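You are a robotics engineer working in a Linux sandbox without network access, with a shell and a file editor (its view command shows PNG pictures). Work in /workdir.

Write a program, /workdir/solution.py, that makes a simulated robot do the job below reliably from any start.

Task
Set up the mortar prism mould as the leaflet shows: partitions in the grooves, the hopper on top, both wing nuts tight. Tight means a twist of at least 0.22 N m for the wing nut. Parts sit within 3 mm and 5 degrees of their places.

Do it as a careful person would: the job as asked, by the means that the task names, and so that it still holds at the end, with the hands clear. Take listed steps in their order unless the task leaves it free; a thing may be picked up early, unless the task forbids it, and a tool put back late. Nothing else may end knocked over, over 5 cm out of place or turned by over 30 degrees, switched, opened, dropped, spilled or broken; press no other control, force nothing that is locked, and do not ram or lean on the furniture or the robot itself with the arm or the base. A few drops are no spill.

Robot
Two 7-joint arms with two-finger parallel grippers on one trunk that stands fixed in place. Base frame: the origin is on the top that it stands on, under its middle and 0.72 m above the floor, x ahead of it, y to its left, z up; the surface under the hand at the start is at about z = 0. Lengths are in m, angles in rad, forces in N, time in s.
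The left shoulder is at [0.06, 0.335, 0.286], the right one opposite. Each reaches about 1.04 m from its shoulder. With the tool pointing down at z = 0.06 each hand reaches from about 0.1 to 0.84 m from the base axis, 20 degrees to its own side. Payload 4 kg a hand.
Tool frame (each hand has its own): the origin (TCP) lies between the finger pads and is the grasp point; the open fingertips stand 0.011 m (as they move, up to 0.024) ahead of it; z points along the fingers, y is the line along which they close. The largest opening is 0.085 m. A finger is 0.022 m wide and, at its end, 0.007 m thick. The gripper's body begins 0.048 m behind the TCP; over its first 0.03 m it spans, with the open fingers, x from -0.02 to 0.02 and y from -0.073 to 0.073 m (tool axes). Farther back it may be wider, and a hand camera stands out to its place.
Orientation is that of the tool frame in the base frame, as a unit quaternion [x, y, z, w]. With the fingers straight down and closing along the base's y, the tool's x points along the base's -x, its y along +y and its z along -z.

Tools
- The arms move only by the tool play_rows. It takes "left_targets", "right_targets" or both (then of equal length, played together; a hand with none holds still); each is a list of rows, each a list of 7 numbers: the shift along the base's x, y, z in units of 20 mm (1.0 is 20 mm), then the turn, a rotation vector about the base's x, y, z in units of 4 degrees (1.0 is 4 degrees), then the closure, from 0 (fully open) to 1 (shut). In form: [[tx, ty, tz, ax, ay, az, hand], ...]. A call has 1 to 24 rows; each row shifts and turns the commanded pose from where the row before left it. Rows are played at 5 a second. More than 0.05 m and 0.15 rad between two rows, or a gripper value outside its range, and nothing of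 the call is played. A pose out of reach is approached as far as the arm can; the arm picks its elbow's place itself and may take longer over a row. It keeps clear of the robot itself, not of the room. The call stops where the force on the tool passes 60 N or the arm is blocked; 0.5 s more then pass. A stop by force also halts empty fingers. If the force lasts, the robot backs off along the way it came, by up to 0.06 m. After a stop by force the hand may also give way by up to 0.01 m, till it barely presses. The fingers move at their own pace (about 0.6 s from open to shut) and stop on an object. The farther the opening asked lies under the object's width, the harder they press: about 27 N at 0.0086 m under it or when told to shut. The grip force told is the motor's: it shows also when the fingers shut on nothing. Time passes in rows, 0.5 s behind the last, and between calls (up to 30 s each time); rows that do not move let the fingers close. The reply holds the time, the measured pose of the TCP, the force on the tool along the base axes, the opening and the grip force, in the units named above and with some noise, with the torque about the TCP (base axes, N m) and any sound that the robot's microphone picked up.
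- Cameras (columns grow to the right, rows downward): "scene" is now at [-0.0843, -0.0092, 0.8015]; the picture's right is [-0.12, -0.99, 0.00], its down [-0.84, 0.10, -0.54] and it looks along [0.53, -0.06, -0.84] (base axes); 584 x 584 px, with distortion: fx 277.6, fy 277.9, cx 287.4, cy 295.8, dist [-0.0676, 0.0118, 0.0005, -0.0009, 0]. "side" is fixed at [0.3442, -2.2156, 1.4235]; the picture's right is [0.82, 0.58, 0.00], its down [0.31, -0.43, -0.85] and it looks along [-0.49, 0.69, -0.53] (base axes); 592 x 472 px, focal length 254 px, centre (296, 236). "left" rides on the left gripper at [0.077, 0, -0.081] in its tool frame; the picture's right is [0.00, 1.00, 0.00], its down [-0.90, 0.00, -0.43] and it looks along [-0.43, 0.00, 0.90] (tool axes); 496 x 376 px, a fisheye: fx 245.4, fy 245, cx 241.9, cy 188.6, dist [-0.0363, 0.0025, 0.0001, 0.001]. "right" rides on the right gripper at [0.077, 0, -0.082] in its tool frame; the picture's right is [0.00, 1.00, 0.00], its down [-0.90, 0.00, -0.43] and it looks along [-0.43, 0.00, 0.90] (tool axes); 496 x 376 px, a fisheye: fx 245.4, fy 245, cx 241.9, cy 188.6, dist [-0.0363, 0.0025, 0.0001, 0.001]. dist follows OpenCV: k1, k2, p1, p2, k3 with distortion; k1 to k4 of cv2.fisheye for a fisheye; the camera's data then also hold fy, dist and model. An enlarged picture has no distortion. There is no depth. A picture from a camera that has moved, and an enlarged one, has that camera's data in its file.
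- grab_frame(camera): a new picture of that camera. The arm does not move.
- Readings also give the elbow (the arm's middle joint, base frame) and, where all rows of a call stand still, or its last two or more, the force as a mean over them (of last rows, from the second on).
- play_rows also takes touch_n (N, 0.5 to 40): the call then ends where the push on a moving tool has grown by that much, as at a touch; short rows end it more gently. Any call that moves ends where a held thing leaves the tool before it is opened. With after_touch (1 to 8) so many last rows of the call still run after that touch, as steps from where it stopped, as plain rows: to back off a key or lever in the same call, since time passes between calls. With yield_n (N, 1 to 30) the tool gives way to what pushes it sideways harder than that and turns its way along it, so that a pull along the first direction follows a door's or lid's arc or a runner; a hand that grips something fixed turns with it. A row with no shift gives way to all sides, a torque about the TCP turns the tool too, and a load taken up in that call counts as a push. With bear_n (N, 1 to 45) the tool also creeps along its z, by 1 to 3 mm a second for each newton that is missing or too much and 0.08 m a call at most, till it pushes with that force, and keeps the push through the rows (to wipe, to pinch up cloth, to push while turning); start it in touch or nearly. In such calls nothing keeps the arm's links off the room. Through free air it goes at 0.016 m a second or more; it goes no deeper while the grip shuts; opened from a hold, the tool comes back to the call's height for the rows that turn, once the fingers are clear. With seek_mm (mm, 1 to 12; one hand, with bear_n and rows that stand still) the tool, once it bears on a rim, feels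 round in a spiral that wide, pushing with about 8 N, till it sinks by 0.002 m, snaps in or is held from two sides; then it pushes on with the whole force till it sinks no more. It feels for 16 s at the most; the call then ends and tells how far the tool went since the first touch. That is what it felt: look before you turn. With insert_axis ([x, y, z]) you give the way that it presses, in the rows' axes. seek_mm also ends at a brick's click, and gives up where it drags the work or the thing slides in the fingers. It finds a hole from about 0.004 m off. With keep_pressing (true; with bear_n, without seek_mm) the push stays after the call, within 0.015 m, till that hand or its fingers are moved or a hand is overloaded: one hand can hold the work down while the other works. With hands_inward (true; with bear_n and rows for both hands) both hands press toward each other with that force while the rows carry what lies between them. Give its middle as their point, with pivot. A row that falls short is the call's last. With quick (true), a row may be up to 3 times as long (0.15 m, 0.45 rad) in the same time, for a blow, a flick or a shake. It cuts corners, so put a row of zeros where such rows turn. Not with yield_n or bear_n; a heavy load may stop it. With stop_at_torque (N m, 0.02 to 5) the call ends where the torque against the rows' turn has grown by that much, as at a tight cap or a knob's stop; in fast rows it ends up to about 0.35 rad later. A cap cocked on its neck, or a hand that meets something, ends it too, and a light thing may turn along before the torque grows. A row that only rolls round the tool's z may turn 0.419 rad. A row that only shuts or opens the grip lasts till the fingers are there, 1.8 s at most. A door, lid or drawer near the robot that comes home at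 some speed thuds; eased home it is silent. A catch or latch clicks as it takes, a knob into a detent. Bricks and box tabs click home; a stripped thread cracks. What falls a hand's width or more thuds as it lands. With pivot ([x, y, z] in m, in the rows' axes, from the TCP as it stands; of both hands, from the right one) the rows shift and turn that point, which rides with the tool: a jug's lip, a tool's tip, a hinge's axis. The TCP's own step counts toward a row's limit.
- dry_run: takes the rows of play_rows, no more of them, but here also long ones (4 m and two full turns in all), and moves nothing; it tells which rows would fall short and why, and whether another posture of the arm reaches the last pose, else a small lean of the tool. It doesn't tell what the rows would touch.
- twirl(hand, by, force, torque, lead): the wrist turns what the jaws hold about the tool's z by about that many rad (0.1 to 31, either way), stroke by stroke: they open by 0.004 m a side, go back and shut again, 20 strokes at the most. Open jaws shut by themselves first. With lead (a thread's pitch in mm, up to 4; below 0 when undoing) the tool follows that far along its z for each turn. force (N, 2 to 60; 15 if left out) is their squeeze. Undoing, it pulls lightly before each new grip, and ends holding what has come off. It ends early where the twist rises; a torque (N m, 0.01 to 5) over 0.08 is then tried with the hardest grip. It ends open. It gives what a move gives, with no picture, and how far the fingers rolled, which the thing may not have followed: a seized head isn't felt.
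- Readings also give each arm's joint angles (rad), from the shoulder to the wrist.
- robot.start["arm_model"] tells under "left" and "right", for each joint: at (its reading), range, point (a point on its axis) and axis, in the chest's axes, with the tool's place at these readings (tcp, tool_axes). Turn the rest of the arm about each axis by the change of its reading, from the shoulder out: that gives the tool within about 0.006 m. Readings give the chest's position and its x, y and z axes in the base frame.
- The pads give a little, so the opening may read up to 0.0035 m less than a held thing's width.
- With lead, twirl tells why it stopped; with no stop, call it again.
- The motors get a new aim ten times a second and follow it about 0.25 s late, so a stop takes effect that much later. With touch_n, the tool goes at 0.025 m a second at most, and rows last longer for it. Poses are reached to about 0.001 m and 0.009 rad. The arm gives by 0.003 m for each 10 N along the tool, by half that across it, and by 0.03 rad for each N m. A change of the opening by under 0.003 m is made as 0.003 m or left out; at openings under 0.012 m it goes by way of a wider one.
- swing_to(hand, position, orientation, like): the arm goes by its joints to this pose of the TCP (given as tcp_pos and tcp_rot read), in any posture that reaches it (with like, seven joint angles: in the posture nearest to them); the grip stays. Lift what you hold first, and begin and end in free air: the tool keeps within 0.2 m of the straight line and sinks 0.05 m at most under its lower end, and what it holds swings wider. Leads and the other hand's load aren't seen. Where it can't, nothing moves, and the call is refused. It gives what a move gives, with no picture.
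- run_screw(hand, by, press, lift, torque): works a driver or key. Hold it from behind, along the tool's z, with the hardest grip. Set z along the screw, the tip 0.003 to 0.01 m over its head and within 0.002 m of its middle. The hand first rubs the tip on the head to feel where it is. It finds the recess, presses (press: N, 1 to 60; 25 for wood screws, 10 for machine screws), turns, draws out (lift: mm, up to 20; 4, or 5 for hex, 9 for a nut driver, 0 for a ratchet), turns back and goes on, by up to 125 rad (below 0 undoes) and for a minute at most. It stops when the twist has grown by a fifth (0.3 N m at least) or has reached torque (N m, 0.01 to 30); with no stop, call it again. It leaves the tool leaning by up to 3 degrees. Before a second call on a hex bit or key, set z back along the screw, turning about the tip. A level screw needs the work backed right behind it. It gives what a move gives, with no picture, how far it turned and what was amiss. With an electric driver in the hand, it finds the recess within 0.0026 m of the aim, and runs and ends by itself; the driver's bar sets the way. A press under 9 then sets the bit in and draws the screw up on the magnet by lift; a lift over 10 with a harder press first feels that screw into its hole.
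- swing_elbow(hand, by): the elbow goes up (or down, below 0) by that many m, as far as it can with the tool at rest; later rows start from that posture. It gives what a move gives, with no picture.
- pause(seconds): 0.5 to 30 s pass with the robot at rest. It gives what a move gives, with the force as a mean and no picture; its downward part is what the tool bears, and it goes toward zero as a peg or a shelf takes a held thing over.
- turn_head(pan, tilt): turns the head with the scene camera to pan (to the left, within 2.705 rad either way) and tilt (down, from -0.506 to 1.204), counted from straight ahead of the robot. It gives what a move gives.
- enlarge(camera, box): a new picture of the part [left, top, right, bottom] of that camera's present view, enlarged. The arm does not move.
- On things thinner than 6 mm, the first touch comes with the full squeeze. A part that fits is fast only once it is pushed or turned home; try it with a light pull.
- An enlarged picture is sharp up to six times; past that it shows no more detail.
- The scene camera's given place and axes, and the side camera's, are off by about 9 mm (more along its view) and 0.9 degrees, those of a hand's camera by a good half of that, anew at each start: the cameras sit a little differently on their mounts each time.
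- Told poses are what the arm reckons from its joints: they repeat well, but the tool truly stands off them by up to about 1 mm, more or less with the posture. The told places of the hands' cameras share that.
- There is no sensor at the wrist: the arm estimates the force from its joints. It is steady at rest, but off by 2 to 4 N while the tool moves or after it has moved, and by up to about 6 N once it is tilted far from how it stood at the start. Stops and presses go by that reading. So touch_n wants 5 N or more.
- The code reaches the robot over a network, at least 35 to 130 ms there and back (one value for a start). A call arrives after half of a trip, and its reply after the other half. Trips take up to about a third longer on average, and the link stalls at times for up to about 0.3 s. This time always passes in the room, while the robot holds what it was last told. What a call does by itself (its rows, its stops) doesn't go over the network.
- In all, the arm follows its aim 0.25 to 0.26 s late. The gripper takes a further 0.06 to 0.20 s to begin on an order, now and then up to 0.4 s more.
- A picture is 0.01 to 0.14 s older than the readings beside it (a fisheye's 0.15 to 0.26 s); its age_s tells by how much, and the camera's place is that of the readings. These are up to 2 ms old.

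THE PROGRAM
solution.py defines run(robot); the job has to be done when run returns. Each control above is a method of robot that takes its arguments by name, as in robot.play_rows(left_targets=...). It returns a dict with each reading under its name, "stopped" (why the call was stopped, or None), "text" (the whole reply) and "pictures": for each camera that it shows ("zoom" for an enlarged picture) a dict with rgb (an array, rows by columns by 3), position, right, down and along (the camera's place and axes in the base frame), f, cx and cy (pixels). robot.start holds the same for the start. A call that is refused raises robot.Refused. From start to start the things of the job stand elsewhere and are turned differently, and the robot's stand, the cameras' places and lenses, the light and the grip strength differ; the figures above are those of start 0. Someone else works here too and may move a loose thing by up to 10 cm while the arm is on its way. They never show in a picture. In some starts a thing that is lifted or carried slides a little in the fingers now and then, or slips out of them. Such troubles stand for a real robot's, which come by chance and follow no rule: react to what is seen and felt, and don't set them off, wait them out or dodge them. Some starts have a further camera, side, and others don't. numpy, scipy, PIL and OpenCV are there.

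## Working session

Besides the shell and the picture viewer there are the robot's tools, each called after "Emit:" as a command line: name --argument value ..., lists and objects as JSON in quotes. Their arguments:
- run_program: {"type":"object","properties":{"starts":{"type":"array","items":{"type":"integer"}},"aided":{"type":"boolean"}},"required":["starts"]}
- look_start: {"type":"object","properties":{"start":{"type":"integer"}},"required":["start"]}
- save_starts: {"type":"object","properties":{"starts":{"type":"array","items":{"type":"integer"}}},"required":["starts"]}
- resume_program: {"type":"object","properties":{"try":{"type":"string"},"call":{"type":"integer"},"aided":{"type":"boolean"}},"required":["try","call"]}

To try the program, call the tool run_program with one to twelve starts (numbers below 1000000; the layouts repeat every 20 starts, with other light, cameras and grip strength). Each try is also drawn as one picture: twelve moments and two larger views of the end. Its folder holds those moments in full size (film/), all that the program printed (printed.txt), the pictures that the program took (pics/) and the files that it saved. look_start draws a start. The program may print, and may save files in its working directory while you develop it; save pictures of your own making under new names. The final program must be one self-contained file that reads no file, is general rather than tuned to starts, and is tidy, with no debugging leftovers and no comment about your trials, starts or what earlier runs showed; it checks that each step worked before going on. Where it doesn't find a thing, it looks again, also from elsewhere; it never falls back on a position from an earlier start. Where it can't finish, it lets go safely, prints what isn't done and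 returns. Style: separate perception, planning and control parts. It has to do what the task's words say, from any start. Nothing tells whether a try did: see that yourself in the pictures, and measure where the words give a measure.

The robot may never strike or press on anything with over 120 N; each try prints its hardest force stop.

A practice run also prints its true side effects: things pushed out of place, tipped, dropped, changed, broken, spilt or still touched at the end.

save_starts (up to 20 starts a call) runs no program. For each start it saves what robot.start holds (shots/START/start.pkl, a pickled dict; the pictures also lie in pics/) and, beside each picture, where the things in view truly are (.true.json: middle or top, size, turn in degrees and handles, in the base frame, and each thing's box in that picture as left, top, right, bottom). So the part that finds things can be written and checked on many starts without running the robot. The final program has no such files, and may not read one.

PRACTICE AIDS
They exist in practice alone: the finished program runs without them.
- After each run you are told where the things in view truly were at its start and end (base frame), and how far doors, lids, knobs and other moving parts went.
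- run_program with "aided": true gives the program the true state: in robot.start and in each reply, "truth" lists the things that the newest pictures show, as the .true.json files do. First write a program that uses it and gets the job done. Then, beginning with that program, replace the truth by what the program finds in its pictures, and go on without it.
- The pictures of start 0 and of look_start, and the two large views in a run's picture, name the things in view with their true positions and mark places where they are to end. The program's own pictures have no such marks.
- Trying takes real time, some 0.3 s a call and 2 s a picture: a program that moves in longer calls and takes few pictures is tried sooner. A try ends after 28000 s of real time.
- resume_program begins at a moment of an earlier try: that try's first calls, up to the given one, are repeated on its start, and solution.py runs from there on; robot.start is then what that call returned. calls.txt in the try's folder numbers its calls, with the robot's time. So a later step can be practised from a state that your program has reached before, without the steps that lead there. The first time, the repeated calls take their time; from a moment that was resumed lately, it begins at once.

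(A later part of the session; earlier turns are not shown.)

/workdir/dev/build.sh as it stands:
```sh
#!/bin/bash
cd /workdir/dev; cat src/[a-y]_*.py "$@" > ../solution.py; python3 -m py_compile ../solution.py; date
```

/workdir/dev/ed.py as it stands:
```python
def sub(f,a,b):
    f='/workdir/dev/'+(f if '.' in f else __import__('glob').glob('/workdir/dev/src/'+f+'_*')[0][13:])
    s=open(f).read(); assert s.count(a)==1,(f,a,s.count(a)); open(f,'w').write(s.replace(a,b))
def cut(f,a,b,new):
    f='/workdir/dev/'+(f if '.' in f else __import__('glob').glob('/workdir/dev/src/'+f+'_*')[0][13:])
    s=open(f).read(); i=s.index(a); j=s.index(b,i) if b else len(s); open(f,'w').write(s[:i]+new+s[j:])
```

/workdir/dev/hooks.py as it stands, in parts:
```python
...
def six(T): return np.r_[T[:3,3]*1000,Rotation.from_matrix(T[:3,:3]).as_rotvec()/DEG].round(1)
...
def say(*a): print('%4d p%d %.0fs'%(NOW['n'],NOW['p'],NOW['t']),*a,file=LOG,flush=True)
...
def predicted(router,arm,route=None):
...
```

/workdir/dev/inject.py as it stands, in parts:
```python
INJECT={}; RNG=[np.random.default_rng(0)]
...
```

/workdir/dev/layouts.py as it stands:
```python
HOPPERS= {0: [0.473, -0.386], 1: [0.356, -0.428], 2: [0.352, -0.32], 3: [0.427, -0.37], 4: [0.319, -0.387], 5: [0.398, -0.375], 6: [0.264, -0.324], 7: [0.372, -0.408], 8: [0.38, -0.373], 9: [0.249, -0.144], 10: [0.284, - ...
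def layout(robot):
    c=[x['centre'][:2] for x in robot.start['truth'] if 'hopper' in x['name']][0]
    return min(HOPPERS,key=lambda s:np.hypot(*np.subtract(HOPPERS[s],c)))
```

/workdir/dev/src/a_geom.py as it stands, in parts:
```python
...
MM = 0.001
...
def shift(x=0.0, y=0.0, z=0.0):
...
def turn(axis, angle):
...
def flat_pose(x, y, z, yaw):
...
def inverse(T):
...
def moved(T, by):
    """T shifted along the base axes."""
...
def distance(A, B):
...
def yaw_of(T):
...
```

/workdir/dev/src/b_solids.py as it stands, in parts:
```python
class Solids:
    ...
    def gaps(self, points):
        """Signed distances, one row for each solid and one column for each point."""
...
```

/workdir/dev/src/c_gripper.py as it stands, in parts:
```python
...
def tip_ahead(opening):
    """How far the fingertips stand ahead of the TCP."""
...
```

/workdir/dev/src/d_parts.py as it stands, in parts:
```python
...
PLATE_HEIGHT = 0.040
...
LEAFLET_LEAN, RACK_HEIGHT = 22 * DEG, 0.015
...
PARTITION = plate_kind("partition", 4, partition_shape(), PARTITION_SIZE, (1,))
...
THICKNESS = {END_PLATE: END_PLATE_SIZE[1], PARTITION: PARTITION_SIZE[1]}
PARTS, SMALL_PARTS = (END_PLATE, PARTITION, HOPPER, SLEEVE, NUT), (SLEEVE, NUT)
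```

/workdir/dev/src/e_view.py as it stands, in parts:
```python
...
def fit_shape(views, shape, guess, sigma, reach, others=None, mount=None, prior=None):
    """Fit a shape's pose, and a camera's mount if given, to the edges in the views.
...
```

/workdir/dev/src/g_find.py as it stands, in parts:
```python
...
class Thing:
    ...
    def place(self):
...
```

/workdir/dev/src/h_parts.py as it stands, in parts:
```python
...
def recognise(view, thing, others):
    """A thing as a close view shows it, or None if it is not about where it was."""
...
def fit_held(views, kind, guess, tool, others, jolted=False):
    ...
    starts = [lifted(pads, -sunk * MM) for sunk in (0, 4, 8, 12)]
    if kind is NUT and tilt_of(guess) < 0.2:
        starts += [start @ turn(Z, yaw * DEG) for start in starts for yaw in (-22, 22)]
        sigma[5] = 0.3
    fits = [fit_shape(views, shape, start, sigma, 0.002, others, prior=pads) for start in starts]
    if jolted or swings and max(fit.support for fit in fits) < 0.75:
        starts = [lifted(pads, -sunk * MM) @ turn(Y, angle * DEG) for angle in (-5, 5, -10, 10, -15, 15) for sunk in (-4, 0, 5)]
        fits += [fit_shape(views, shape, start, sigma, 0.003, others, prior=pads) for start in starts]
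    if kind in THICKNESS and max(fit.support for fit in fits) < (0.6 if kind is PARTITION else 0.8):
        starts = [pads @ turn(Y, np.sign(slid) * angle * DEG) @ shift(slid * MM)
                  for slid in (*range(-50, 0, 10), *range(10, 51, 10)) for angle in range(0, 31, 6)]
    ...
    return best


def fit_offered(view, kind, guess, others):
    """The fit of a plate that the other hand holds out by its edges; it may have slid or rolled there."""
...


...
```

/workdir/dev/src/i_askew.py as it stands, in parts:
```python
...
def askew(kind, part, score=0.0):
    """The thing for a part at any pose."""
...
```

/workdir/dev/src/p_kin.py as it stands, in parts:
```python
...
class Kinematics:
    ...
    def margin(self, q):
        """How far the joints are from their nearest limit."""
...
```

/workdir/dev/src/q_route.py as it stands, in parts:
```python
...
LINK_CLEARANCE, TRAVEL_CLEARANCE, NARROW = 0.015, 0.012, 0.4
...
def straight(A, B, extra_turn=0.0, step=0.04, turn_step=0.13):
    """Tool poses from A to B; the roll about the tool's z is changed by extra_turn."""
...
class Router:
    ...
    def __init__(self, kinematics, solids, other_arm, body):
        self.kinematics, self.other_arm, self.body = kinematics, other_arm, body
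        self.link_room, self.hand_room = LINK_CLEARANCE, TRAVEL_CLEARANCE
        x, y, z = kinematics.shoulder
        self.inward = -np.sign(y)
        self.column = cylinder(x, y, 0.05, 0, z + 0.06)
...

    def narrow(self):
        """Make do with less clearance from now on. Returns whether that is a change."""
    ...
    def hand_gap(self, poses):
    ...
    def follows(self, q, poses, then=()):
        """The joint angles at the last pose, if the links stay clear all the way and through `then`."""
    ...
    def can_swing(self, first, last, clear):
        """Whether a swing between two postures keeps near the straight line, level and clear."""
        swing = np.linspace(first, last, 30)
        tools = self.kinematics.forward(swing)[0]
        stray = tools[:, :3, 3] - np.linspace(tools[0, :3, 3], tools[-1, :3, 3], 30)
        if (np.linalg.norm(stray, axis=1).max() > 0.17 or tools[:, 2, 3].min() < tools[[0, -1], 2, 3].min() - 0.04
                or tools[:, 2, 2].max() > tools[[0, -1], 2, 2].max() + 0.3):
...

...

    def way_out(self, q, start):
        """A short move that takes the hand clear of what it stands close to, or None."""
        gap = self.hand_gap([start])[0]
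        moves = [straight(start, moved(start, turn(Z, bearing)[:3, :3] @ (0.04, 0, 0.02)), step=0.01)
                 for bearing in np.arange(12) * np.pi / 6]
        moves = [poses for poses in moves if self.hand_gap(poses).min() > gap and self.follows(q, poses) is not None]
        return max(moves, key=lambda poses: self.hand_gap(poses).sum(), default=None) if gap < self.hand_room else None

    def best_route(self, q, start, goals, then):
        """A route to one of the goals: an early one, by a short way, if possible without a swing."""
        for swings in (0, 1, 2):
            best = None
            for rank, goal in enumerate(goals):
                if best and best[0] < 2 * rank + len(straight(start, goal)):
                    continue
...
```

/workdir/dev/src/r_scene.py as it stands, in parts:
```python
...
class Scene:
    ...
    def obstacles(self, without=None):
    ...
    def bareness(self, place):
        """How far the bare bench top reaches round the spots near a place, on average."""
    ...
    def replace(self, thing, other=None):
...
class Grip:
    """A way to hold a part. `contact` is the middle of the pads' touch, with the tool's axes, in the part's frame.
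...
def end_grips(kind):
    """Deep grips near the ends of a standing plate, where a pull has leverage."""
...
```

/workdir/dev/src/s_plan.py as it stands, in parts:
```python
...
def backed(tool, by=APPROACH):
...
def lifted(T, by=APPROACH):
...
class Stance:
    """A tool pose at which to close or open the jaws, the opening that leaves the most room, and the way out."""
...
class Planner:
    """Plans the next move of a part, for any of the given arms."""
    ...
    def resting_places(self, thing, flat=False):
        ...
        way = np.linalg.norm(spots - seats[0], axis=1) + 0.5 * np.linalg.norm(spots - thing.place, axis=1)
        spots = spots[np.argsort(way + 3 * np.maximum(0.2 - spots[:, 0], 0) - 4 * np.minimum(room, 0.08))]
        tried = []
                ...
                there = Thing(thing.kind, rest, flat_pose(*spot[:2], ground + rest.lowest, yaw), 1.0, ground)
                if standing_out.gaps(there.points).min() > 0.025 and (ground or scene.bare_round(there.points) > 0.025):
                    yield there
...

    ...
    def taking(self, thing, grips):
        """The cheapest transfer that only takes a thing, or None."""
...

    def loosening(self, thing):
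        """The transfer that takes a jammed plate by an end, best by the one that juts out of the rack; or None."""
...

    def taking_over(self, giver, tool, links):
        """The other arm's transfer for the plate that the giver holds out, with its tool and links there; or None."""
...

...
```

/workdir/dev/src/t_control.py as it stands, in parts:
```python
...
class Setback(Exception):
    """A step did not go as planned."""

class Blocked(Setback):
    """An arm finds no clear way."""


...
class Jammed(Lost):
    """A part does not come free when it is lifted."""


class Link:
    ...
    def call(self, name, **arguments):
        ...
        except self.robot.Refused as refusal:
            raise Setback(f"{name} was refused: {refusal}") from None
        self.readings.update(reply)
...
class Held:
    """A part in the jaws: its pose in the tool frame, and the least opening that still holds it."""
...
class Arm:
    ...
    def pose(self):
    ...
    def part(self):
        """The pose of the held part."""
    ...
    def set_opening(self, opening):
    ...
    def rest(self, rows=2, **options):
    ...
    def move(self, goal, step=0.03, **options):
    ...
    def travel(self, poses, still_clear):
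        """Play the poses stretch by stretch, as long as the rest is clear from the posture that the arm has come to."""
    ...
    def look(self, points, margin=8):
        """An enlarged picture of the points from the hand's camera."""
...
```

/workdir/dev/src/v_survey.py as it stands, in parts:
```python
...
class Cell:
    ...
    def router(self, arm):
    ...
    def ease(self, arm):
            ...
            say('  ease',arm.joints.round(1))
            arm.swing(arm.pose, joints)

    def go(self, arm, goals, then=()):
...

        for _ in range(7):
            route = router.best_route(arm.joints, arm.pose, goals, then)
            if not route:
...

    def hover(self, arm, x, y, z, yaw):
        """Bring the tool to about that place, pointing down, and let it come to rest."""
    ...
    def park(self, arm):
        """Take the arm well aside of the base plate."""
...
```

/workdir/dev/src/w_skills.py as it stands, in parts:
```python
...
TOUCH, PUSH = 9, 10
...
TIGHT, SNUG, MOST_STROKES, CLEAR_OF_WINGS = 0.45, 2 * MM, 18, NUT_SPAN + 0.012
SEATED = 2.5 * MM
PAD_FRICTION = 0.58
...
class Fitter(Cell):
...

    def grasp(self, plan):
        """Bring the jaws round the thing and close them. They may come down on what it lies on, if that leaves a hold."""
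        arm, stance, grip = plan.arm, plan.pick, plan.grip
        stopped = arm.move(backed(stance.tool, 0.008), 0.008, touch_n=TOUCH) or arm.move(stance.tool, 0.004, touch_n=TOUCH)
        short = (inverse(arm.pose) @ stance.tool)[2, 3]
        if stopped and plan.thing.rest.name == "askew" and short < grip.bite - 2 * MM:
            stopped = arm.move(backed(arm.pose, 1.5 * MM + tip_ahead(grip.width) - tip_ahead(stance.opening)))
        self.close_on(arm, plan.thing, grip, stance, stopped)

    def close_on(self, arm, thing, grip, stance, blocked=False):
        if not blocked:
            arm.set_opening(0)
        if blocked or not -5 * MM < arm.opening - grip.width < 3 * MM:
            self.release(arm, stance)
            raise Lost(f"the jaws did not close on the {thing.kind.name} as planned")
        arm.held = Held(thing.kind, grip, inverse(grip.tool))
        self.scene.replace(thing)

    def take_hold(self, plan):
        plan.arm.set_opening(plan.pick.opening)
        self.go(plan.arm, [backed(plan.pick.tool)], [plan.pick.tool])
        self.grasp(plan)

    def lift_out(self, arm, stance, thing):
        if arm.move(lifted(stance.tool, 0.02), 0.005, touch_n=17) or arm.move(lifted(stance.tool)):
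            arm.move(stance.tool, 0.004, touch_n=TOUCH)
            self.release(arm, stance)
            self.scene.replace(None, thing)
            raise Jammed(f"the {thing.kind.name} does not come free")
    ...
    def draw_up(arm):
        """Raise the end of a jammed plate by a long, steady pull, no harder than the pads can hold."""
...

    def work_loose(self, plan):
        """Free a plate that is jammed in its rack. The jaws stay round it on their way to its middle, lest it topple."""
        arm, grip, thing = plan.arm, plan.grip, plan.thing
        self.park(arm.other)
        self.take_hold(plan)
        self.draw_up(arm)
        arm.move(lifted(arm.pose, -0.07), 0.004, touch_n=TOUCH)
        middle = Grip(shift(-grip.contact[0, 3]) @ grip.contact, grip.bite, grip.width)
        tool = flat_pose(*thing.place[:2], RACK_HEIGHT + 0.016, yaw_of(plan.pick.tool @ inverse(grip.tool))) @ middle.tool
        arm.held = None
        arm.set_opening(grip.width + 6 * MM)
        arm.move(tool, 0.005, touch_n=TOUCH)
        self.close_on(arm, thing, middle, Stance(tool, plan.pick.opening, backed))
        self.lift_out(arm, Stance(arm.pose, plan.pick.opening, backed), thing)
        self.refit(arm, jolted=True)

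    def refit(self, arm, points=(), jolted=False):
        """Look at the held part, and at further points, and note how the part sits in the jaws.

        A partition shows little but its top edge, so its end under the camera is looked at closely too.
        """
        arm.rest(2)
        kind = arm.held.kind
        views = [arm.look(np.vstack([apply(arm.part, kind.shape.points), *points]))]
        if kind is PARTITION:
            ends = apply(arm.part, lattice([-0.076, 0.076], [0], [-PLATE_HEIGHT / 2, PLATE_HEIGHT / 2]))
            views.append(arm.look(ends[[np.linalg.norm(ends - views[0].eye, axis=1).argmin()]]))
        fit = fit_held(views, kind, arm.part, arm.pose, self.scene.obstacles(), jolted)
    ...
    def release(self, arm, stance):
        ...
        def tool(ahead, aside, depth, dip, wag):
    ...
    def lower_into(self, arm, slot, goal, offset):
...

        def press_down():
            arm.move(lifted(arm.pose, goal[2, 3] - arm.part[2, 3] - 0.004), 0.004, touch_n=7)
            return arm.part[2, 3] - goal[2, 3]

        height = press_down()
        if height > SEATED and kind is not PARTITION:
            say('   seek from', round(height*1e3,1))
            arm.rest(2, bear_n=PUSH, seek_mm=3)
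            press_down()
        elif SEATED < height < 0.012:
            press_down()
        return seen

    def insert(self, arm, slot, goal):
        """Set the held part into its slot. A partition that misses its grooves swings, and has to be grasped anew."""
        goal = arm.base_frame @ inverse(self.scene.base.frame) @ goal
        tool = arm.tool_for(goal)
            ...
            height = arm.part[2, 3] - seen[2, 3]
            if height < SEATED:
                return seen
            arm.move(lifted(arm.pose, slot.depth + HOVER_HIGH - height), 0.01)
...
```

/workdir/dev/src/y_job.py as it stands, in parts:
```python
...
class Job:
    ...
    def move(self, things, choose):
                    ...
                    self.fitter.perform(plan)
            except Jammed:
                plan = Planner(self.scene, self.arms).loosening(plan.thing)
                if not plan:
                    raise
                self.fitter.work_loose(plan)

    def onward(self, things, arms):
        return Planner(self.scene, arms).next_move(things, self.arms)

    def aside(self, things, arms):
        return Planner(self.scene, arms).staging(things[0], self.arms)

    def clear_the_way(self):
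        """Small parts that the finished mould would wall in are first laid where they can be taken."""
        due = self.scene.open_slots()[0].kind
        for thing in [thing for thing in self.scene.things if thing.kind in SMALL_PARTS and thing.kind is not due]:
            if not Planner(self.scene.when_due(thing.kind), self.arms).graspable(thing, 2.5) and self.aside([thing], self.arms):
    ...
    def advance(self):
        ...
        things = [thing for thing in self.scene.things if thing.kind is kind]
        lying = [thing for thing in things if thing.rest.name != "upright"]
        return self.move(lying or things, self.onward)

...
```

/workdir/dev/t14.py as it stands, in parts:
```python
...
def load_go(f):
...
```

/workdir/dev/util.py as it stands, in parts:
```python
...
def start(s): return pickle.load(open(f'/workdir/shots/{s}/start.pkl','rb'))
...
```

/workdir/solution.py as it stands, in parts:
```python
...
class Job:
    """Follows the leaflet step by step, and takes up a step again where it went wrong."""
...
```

View /workdir/pics/a.png

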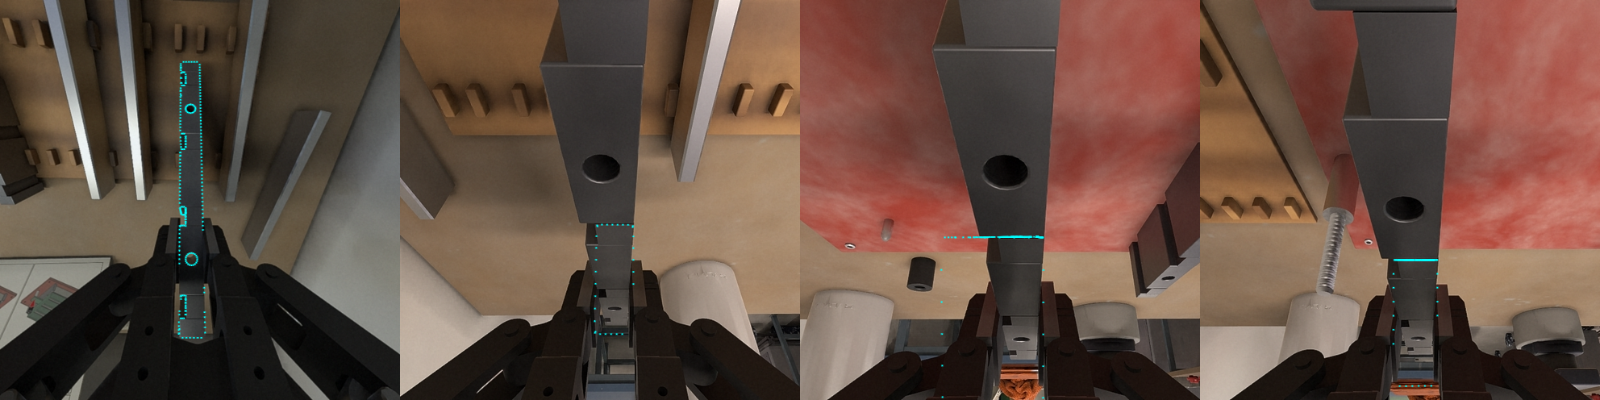

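```bash
cd /workdir/dev; export OMP_NUM_THREADS=1; python3 - <<'E'
from ed import *
cut('h',"    if kind in THICKNESS and max(fit.support for fit in fits) <","def fit_offered",'''    best = max(fits, key=lambda fit: fit.support * min(fit.count / (0.7 * fits[0].count + 1), 1) - 4 * distance(fit.pose, pads))
    best = fit_shape(views, shape, best.pose, sigma, 0.0015, others, prior=pads)
    best.pose = best.pose @ in_pads
    return best


''')
# grasp
cut('w',"    def grasp(self, plan):","    def take_hold",'''    def grasp(self, plan):
        """Bring the jaws round the thing and close them. They may stop short, if that leaves a hold."""
        arm, stance, grip, thing = plan.arm, plan.pick, plan.grip, plan.thing

        def shortfall():
            return (inverse(arm.pose) @ stance.tool)[2, 3]

        stopped = arm.move(backed(stance.tool, 0.008), 0.008, touch_n=TOUCH) or arm.move(stance.tool, 0.004, touch_n=TOUCH)
        if stopped and thing.kind in THICKNESS and not grip.across and shortfall() < grip.bite - 6 * MM:
            arm.set_opening(0)  # this rights a plate that leans
            arm.set_opening(grip.width + 5 * MM)
            stopped = arm.move(stance.tool, 0.004, touch_n=TOUCH)
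        if stopped and shortfall() < grip.bite - (2 * MM if grip.across or thing.kind in SMALL_PARTS else 9 * MM):
            stopped = arm.move(backed(arm.pose, 1.5 * MM + tip_ahead(grip.width) - tip_ahead(arm.opening)))
        if stopped:
            self.release(arm, stance)
            raise Jammed(f"the jaws do not get round the {thing.kind.name}")
        self.close_on(arm, thing, grip, stance)

    def close_on(self, arm, thing, grip, stance):
        arm.set_opening(0)
        if not -5 * MM < arm.opening - grip.width < 3 * MM:
            self.release(arm, stance)
            raise (Jammed if arm.opening > grip.width else Lost)(f"the jaws do not close on the {thing.kind.name} as planned")
        arm.held = Held(thing.kind, grip, inverse(grip.tool))
        self.scene.replace(thing)

''')
sub('w',"""        if not -5 * MM < arm.opening - grip.width < 3 * MM:
            self.release(arm, stance)
            raise (Jammed if arm.opening > grip.width else Lost)(""","""        excess = arm.opening - grip.width
        if not -5 * MM < excess < 3 * MM:
            self.release(arm, stance)
            raise (Jammed if excess > 0 else Lost)(""")
cut('w',"    def work_loose(self, plan):","    def refit",'''    def work_loose(self, plan):
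        """Free a plate, which the arm holds by an end, from what jams it.

        The jaws stay round it on their way to its middle, lest it topple; they may drag it a little.
        """
        arm, grip = plan.arm, plan.grip
        self.draw_up(arm)
        arm.move(lifted(arm.pose, -0.07), 0.004, touch_n=TOUCH)
        middle = Grip(shift(-grip.contact[0, 3]) @ grip.contact, grip.bite, grip.width)
        thing = askew(plan.thing.kind, flat_pose(*arm.part[:2, 3], RACK_HEIGHT + 0.016, yaw_of(arm.part)))
        arm.held = None
        arm.set_opening(grip.width + 8 * MM)
        for _ in range(4):
            arm.move(thing.pose @ middle.tool, 0.005, touch_n=TOUCH)
            arm.rest(2)
            seen = recognise(arm.look(thing.points, margin=40), thing, self.scene.obstacles()) or thing
            along = (inverse(thing.frame) @ seen.frame)[0, 3]
            thing = askew(thing.kind, thing.pose @ shift(along))
            say('   slid',round(along*1e3,1),six(inverse(thing.pose@middle.tool)@arm.pose))
            if abs((inverse(thing.pose) @ arm.pose @ inverse(middle.tool))[0, 3]) < 6 * MM:
                break
        stance = Stance(arm.pose, plan.pick.opening, backed)
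        self.close_on(arm, thing, middle, stance)
        self.lift_out(arm, stance, thing)
        self.refit(arm, jolted=True)

''')
cut('w',"        def press_down():","    def insert(",'''        def press_down():
            """Lower the part for as long as it sinks; the rubbing of a groove can feel like a touch."""
            for _ in range(5):
                before = arm.part[2, 3]
                arm.move(lifted(arm.pose, goal[2, 3] - before - 0.004), 0.004, touch_n=7)
                if arm.part[2, 3] < goal[2, 3] + SEATED or before - arm.part[2, 3] < 1.5 * MM:
                    break
            return arm.part[2, 3] - goal[2, 3]

        if SEATED < press_down() < slot.depth + 0.004 and kind is not PARTITION:
            say('   seek from', round((arm.part[2, 3] - goal[2, 3])*1e3,1))
            arm.rest(2, bear_n=PUSH, seek_mm=3, insert_axis=[0, 0, -1])
            press_down()
        return seen

''')
sub('w',"            if height < SEATED:\n","            if height < (DEEP_IN_GROOVES if slot.kind is PARTITION else SEATED):\n")
sub('w',"SEATED = 2.5 * MM","SEATED, DEEP_IN_GROOVES = 2.5 * MM, 0.012")
# job
cut('y',"            except Jammed:","    def onward",'''            except Jammed:
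                if not self.loosen(plan.thing):
                    raise

    def loosen(self, thing):
        """Take a plate that is jammed or hemmed in by an end, and work it loose. Returns whether an end could be taken."""
        for plan in Planner(self.scene, self.arms).loosenings(thing):
            with contextlib.suppress(Jammed):
                self.fitter.park(plan.arm.other)
                self.fitter.take_hold(plan)
            if plan.arm.held:
                self.fitter.work_loose(plan)
                return True
        return False

''')
cut('s',"    def loosening(self, thing):","    def taking_over",'''    def loosenings(self, thing):
        """The transfers that take a plate by an end; first by the one that juts out over the bare bench."""
        if thing.kind not in THICKNESS or thing.place[2] > PLATE_HEIGHT + RACK_HEIGHT:
            return []
        plans = [self.taking(thing, [grip for grip in end_grips(thing.kind) if grip.contact[0, 3] * side > 0]) for side in (-1, 1)]
        return sorted(filter(None, plans), key=lambda plan: plan.cost - 600 * self.scene.bareness(plan.pick.tool[:3, 3]))

''')
sub('y','''        lying = [thing for thing in things if thing.rest.name != "upright"]
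        return self.move(lying or things, self.onward)''','''        fallen = [thing for thing in things if thing.rest.name != "upright" and (kind in THICKNESS or thing.ground > RACK_HEIGHT)]
        return self.move(fallen or things, self.onward)''')
sub('t','''    """A part does not come free when it is lifted."""''','''    """The jaws cannot get round a part, or it does not come free."""''')
# resting places
sub('s',"        spots = spots[np.argsort(way + 3 * np.maximum(0.2 - spots[:, 0], 0) - 4 * np.minimum(room, 0.08))]",
"""        cramped = sum(np.maximum(0.24 - np.linalg.norm((spots - arm.kinematics.shoulder)[:, :2], axis=1), 0) for arm in self.arms)
        spots = spots[np.argsort(way + 3 * (np.maximum(0.2 - spots[:, 0], 0) + cramped) - 4 * np.minimum(room, 0.08))]
        gap = 0.045 if thing.kind in SMALL_PARTS else 0.025""")
sub('s',"standing_out.gaps(there.points).min() > 0.025 and","standing_out.gaps(there.points).min() > gap and")
# way out, refused swings
cut('q',"    def way_out(self, q, start):","    def best_route",'''    def way_out(self, q, start):
        """A short move that takes the hand clear of what it stands close to, or the joints off their limits; or None."""
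        def freedom(poses, joints):
            return np.minimum(self.hand_gap(poses) / self.hand_room, 1.5).mean() + min(4 * self.kinematics.margin(joints[None])[0], 2.5)

        best, least = (freedom([start], q) + 0.15, None), min(self.hand_gap([start])[0], self.hand_room)
        for bearing, (out, up) in itertools.product(np.arange(12) * np.pi / 6, ((0.04, 0.02), (0.07, 0.04), (0.05, 0))):
            poses = straight(start, moved(start, turn(Z, bearing)[:3, :3] @ (out, 0, up)), step=0.01)
            joints = self.follows(q, poses) if self.hand_gap(poses).min() > least - 0.2 * MM else None
            if joints is not None and freedom(poses, joints) > best[0]:
                best = freedom(poses, joints), poses
        return best[1]

''')
sub('q',"        self.link_room, self.hand_room = LINK_CLEARANCE, TRAVEL_CLEARANCE\n        x","        self.link_room, self.hand_room = LINK_CLEARANCE, TRAVEL_CLEARANCE\n        self.refused = []\n        x")
sub('q','''        swing = np.linspace(first, last, 30)
''','''        if any(np.abs([first, last] - ends)[:, :4].max() < 0.7 for ends in self.refused):
            return False
        swing = np.linspace(first, last, 30)
''')
sub('q',"np.linalg.norm(stray, axis=1).max() > 0.17 or","np.linalg.norm(stray, axis=1).max() > (0.1 if self.refused else 0.17)\n                or")
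cut('v',"        for _ in range(7):\n            route","    def hover",'''        def swing(T, joints):
            try:
                return arm.swing(T, joints)
            except Refused:
                say('   refused',arm.joints.round(1),joints.round(1))
                router.refused.append(np.array([arm.joints, joints]))
                return False

        for _ in range(12):
            route = router.best_route(arm.joints, arm.pose, goals, then)
            if not route:
                way_out = router.way_out(arm.joints, arm.pose)
                if way_out:
                    arm.travel(way_out, still_clear)
                elif not router.narrow():
                    break
                say('   narrow or way out',bool(way_out))
                continue
            predicted(router, arm, route)
            if (arm.travel(route.before, still_clear) and all(swing(*ends) for ends in route.swings)
                    and arm.travel(route.after, still_clear) and router.follows(arm.joints, [arm.pose], then) is not None):
                return predicted(router, arm)
            say('   replan', arm.joints)
        raise Blocked(f"the {arm.side} arm finds no clear way")

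''')
sub('v',"            arm.swing(arm.pose, joints)","            with contextlib.suppress(Refused):\n                arm.swing(arm.pose, joints)")
sub('t','''class Blocked(Setback):''','''class Refused(Setback):
    """The robot refuses a call."""


class Blocked(Setback):''')
sub('t','raise Setback(f"{name} was refused','raise Refused(f"{name} was refused')
E
grep -n "def margin" -A5 src/p_kin.py; python3 - <<'E'
from t14 import *
for f in ('054_start1/go0661.pkl','054_start15/go0378.pkl'):
  d,K,R=load_go('/workdir/runs/'+f); q,T=d['q'],d['pose']
  for i in range(4):
    t0=time.time(); w=R.way_out(q,T)
    if not w: print('none'); break
    q,T=R.follows(q,w),w[-1]; r=R.best_route(q,T,d['goals'],d['then']); print(q.round(2),T[:3,3],r and len(r),time.time()-t0)
    if r: break
for f in '054_start17/go0081.pkl 054_start18/go0510.pkl 054_start18/go0625.pkl 054_start5/go0257.pkl 054_start6/go0148.pkl 054_start6/go0179.pkl'.split():
  d,K,R=load_go('/workdir/runs/'+f)
  for i in range(3):
    t0=time.time(); r=R.best_route(d['q'],d['pose'],d['goals'],d['then']); print(f,d['q'].round(1),r and (len(r.before),[q.round(1) for T,q in r.swings]),'%.1f'%(time.time()-t0))
    if not r or not r.swings: break
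    R.refused.append(np.array([R.follows(d['q'],r.before) if r.before else d['q'],r.swings[0][1]]))
E
```

```text
56:    def margin(self, q):
57-        """How far the joints are from their nearest limit."""
58-        return np.minimum(q - self.limits[:, 0], self.limits[:, 1] - q).min(axis=-1)
59-
60-    def postures(self, T, swivels):
61-        """Joint angles that reach T with the elbow swung that far from its highest place."""
[-2.17  1.42 -1.29  2.2   0.53  1.08  0.15] [ 0.2148 -0.421   0.097 ] 9 0.2644040584564209
[ 0.91  1.    0.27  0.77 -0.41  1.28  0.88] [ 0.4987 -0.2199  0.1543] 10 0.3355686664581299
054_start17/go0081.pkl [-2.4 -0.6 -2.3  1.4 -0.3  1.9  0.1] (0, [array([ 0.5,  0.4, -1. ,  2.2,  1.2,  1. ,  0.9])]) 0.6
054_start17/go0081.pkl [-2.4 -0.6 -2.3  1.4 -0.3  1.9  0.1] (0, [array([-1. , -0.3, -1.4,  2.1,  0. ,  0.6,  2.6]), array([-0.5,  0.1, -1.4,  2.1,  0.8,  0.8,  1.8]), array([ 0.5,  0.6, -1.1,  2.3,  1.4,  1.2,  0.7])]) 1.8
054_start17/go0081.pkl [-2.4 -0.6 -2.3  1.4 -0.3  1.9  0.1] (0, [array([-2.4, -0.6, -2.1,  1.6, -0.9,  1.8, -0.6]), array([-1.7, -0.3, -1.5,  2.1, -1. ,  1.1, -1.5]), array([-0.1,  0.4, -0.3,  1.6, -0.4,  1.4, -1.1]), array([-0.1,  0.5, -0.6,  1.4, -0. ,  1.8, -0.5]), array([ 0.5,  0.6, -1.1,  2.3,  1.4,  1.2,  0.7])]) 1.9
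054_start18/go0510.pkl [-2.  -0.6 -2.1  1.7 -0.5  1.2  0.3] (0, [array([ 0.1,  0.7, -1.3,  1.8,  0.7,  1.2,  0.8])]) 1.3
054_start18/go0510.pkl [-2.  -0.6 -2.1  1.7 -0.5  1.2  0.3] (7, [array([ 0.5,  0.3, -0.3,  1.5,  0.1,  1.3,  1.4])]) 3.0
054_start18/go0510.pkl [-2.  -0.6 -2.1  1.7 -0.5  1.2  0.3] None 8.2
054_start18/go0625.pkl [-1.9 -0.5 -1.9  1.6 -0.5  1.4  2.4] (2, [array([-0.2,  0.6, -1.2,  1.9,  0.6,  1.1,  1.2])]) 2.0
054_start18/go0625.pkl [-1.9 -0.5 -1.9  1.6 -0.5  1.4  2.4] (3, [array([ 0.2,  0.2, -0.4,  1.7,  0.1,  1.3,  1.7])]) 2.8
054_start18/go0625.pkl [-1.9 -0.5 -1.9  1.6 -0.5  1.4  2.4] None 7.9
054_start5/go0257.pkl [-1.6 -0.3 -1.8  2.2 -0.1  1.1 -0.1] (0, [array([ 1.3,  0.1,  0.1,  2.1, -0.2,  0.7, -2.6])]) 0.6
054_start5/go0257.pkl [-1.6 -0.3 -1.8  2.2 -0.1  1.1 -0.1] (0, [array([-1.5, -0.4, -1.5,  2.2, -0.3,  1.1,  0.1]), array([ 0. ,  0.3, -0.4,  1.6, -0.1,  1.2, -2.4]), array([ 1.3,  0.2,  0.1,  2.2, -0.2,  0.5, -2.5])]) 2.4
054_start5/go0257.pkl [-1.6 -0.3 -1.8  2.2 -0.1  1.1 -0.1] (0, [array([ 0.3,  0.3,  0. ,  1.6, -0.3,  1.3, -2.3]), array([ 1.3,  0.2,  0.1,  2.2, -0.2,  0.5, -2.5])]) 2.3
054_start6/go0148.pkl [-2.5 -0.2 -2.1  2.1 -0.2  1.1  0.5] (0, [array([ 0.8,  0.6, -0.8,  1.6,  0.4,  1.3, -0.1])]) 0.9
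054_start6/go0148.pkl [-2.5 -0.2 -2.1  2.1 -0.2  1.1  0.5] (0, [array([-1.8, -0.4, -1.9,  1.8, -0.6,  1.2, -2. ]), array([-0.4,  0.3, -1. ,  1.8,  0.2,  1. , -2.8]), array([ 0.6,  0.8, -1.1,  1.7,  0.7,  1.3, -0.3])]) 3.2
054_start6/go0148.pkl [-2.5 -0.2 -2.1  2.1 -0.2  1.1  0.5] (0, [array([-0.4,  0.3, -1. ,  1.8,  0.2,  1. , -2.8]), array([ 0.6,  0.8, -1.1,  1.7,  0.7,  1.3, -0.3])]) 3.1
054_start6/go0179.pkl [ 2.4 -0.6  2.   1.9  0.6  1.1  0.9] (0, [array([ 1.5,  0.2,  0.5,  2.1, -0.1,  0.9,  0.6])]) 0.6
054_start6/go0179.pkl [ 2.4 -0.6  2.   1.9  0.6  1.1  0.9] (8, [array([ 0.5,  0.3, -0.4,  1.6,  0.1,  1.3,  0.7])]) 1.6
054_start6/go0179.pkl [ 2.4 -0.6  2.   1.9  0.6  1.1  0.9] (8, [array([ 0. ,  0.5, -1.2,  1.5,  0.5,  1.4,  0.4])]) 1.5
```

```bash
cd /workdir/dev; cat > stress1.py <<'E'

INJECT.update({'hopper':1,'sleeve':1}); LIMIT=1800
def _no_tighten(self): raise RuntimeError('all placed')
Job.tighten=_no_tighten
_run0=run
def run(robot):
    RNG[0]=np.random.default_rng(int(np.asarray(robot.start['pictures']['scene']['rgb']).sum())); _run0(robot)
E
sed -i "s/^wrap_fn(Fitter,'close_on'.*/wrap_fn(Fitter,'close_on',lambda r,f,a,*p: say('  grasp w=%.4f'%a.opening,a.reading('grasp_force')))/" hooks.py; ./build.sh hooks.py layouts.py inject.py stress1.py; python3 -m pyflakes ../solution.py 2>&1 | head
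```

```text
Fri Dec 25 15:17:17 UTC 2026
python3.13: No module named pyflakes
```

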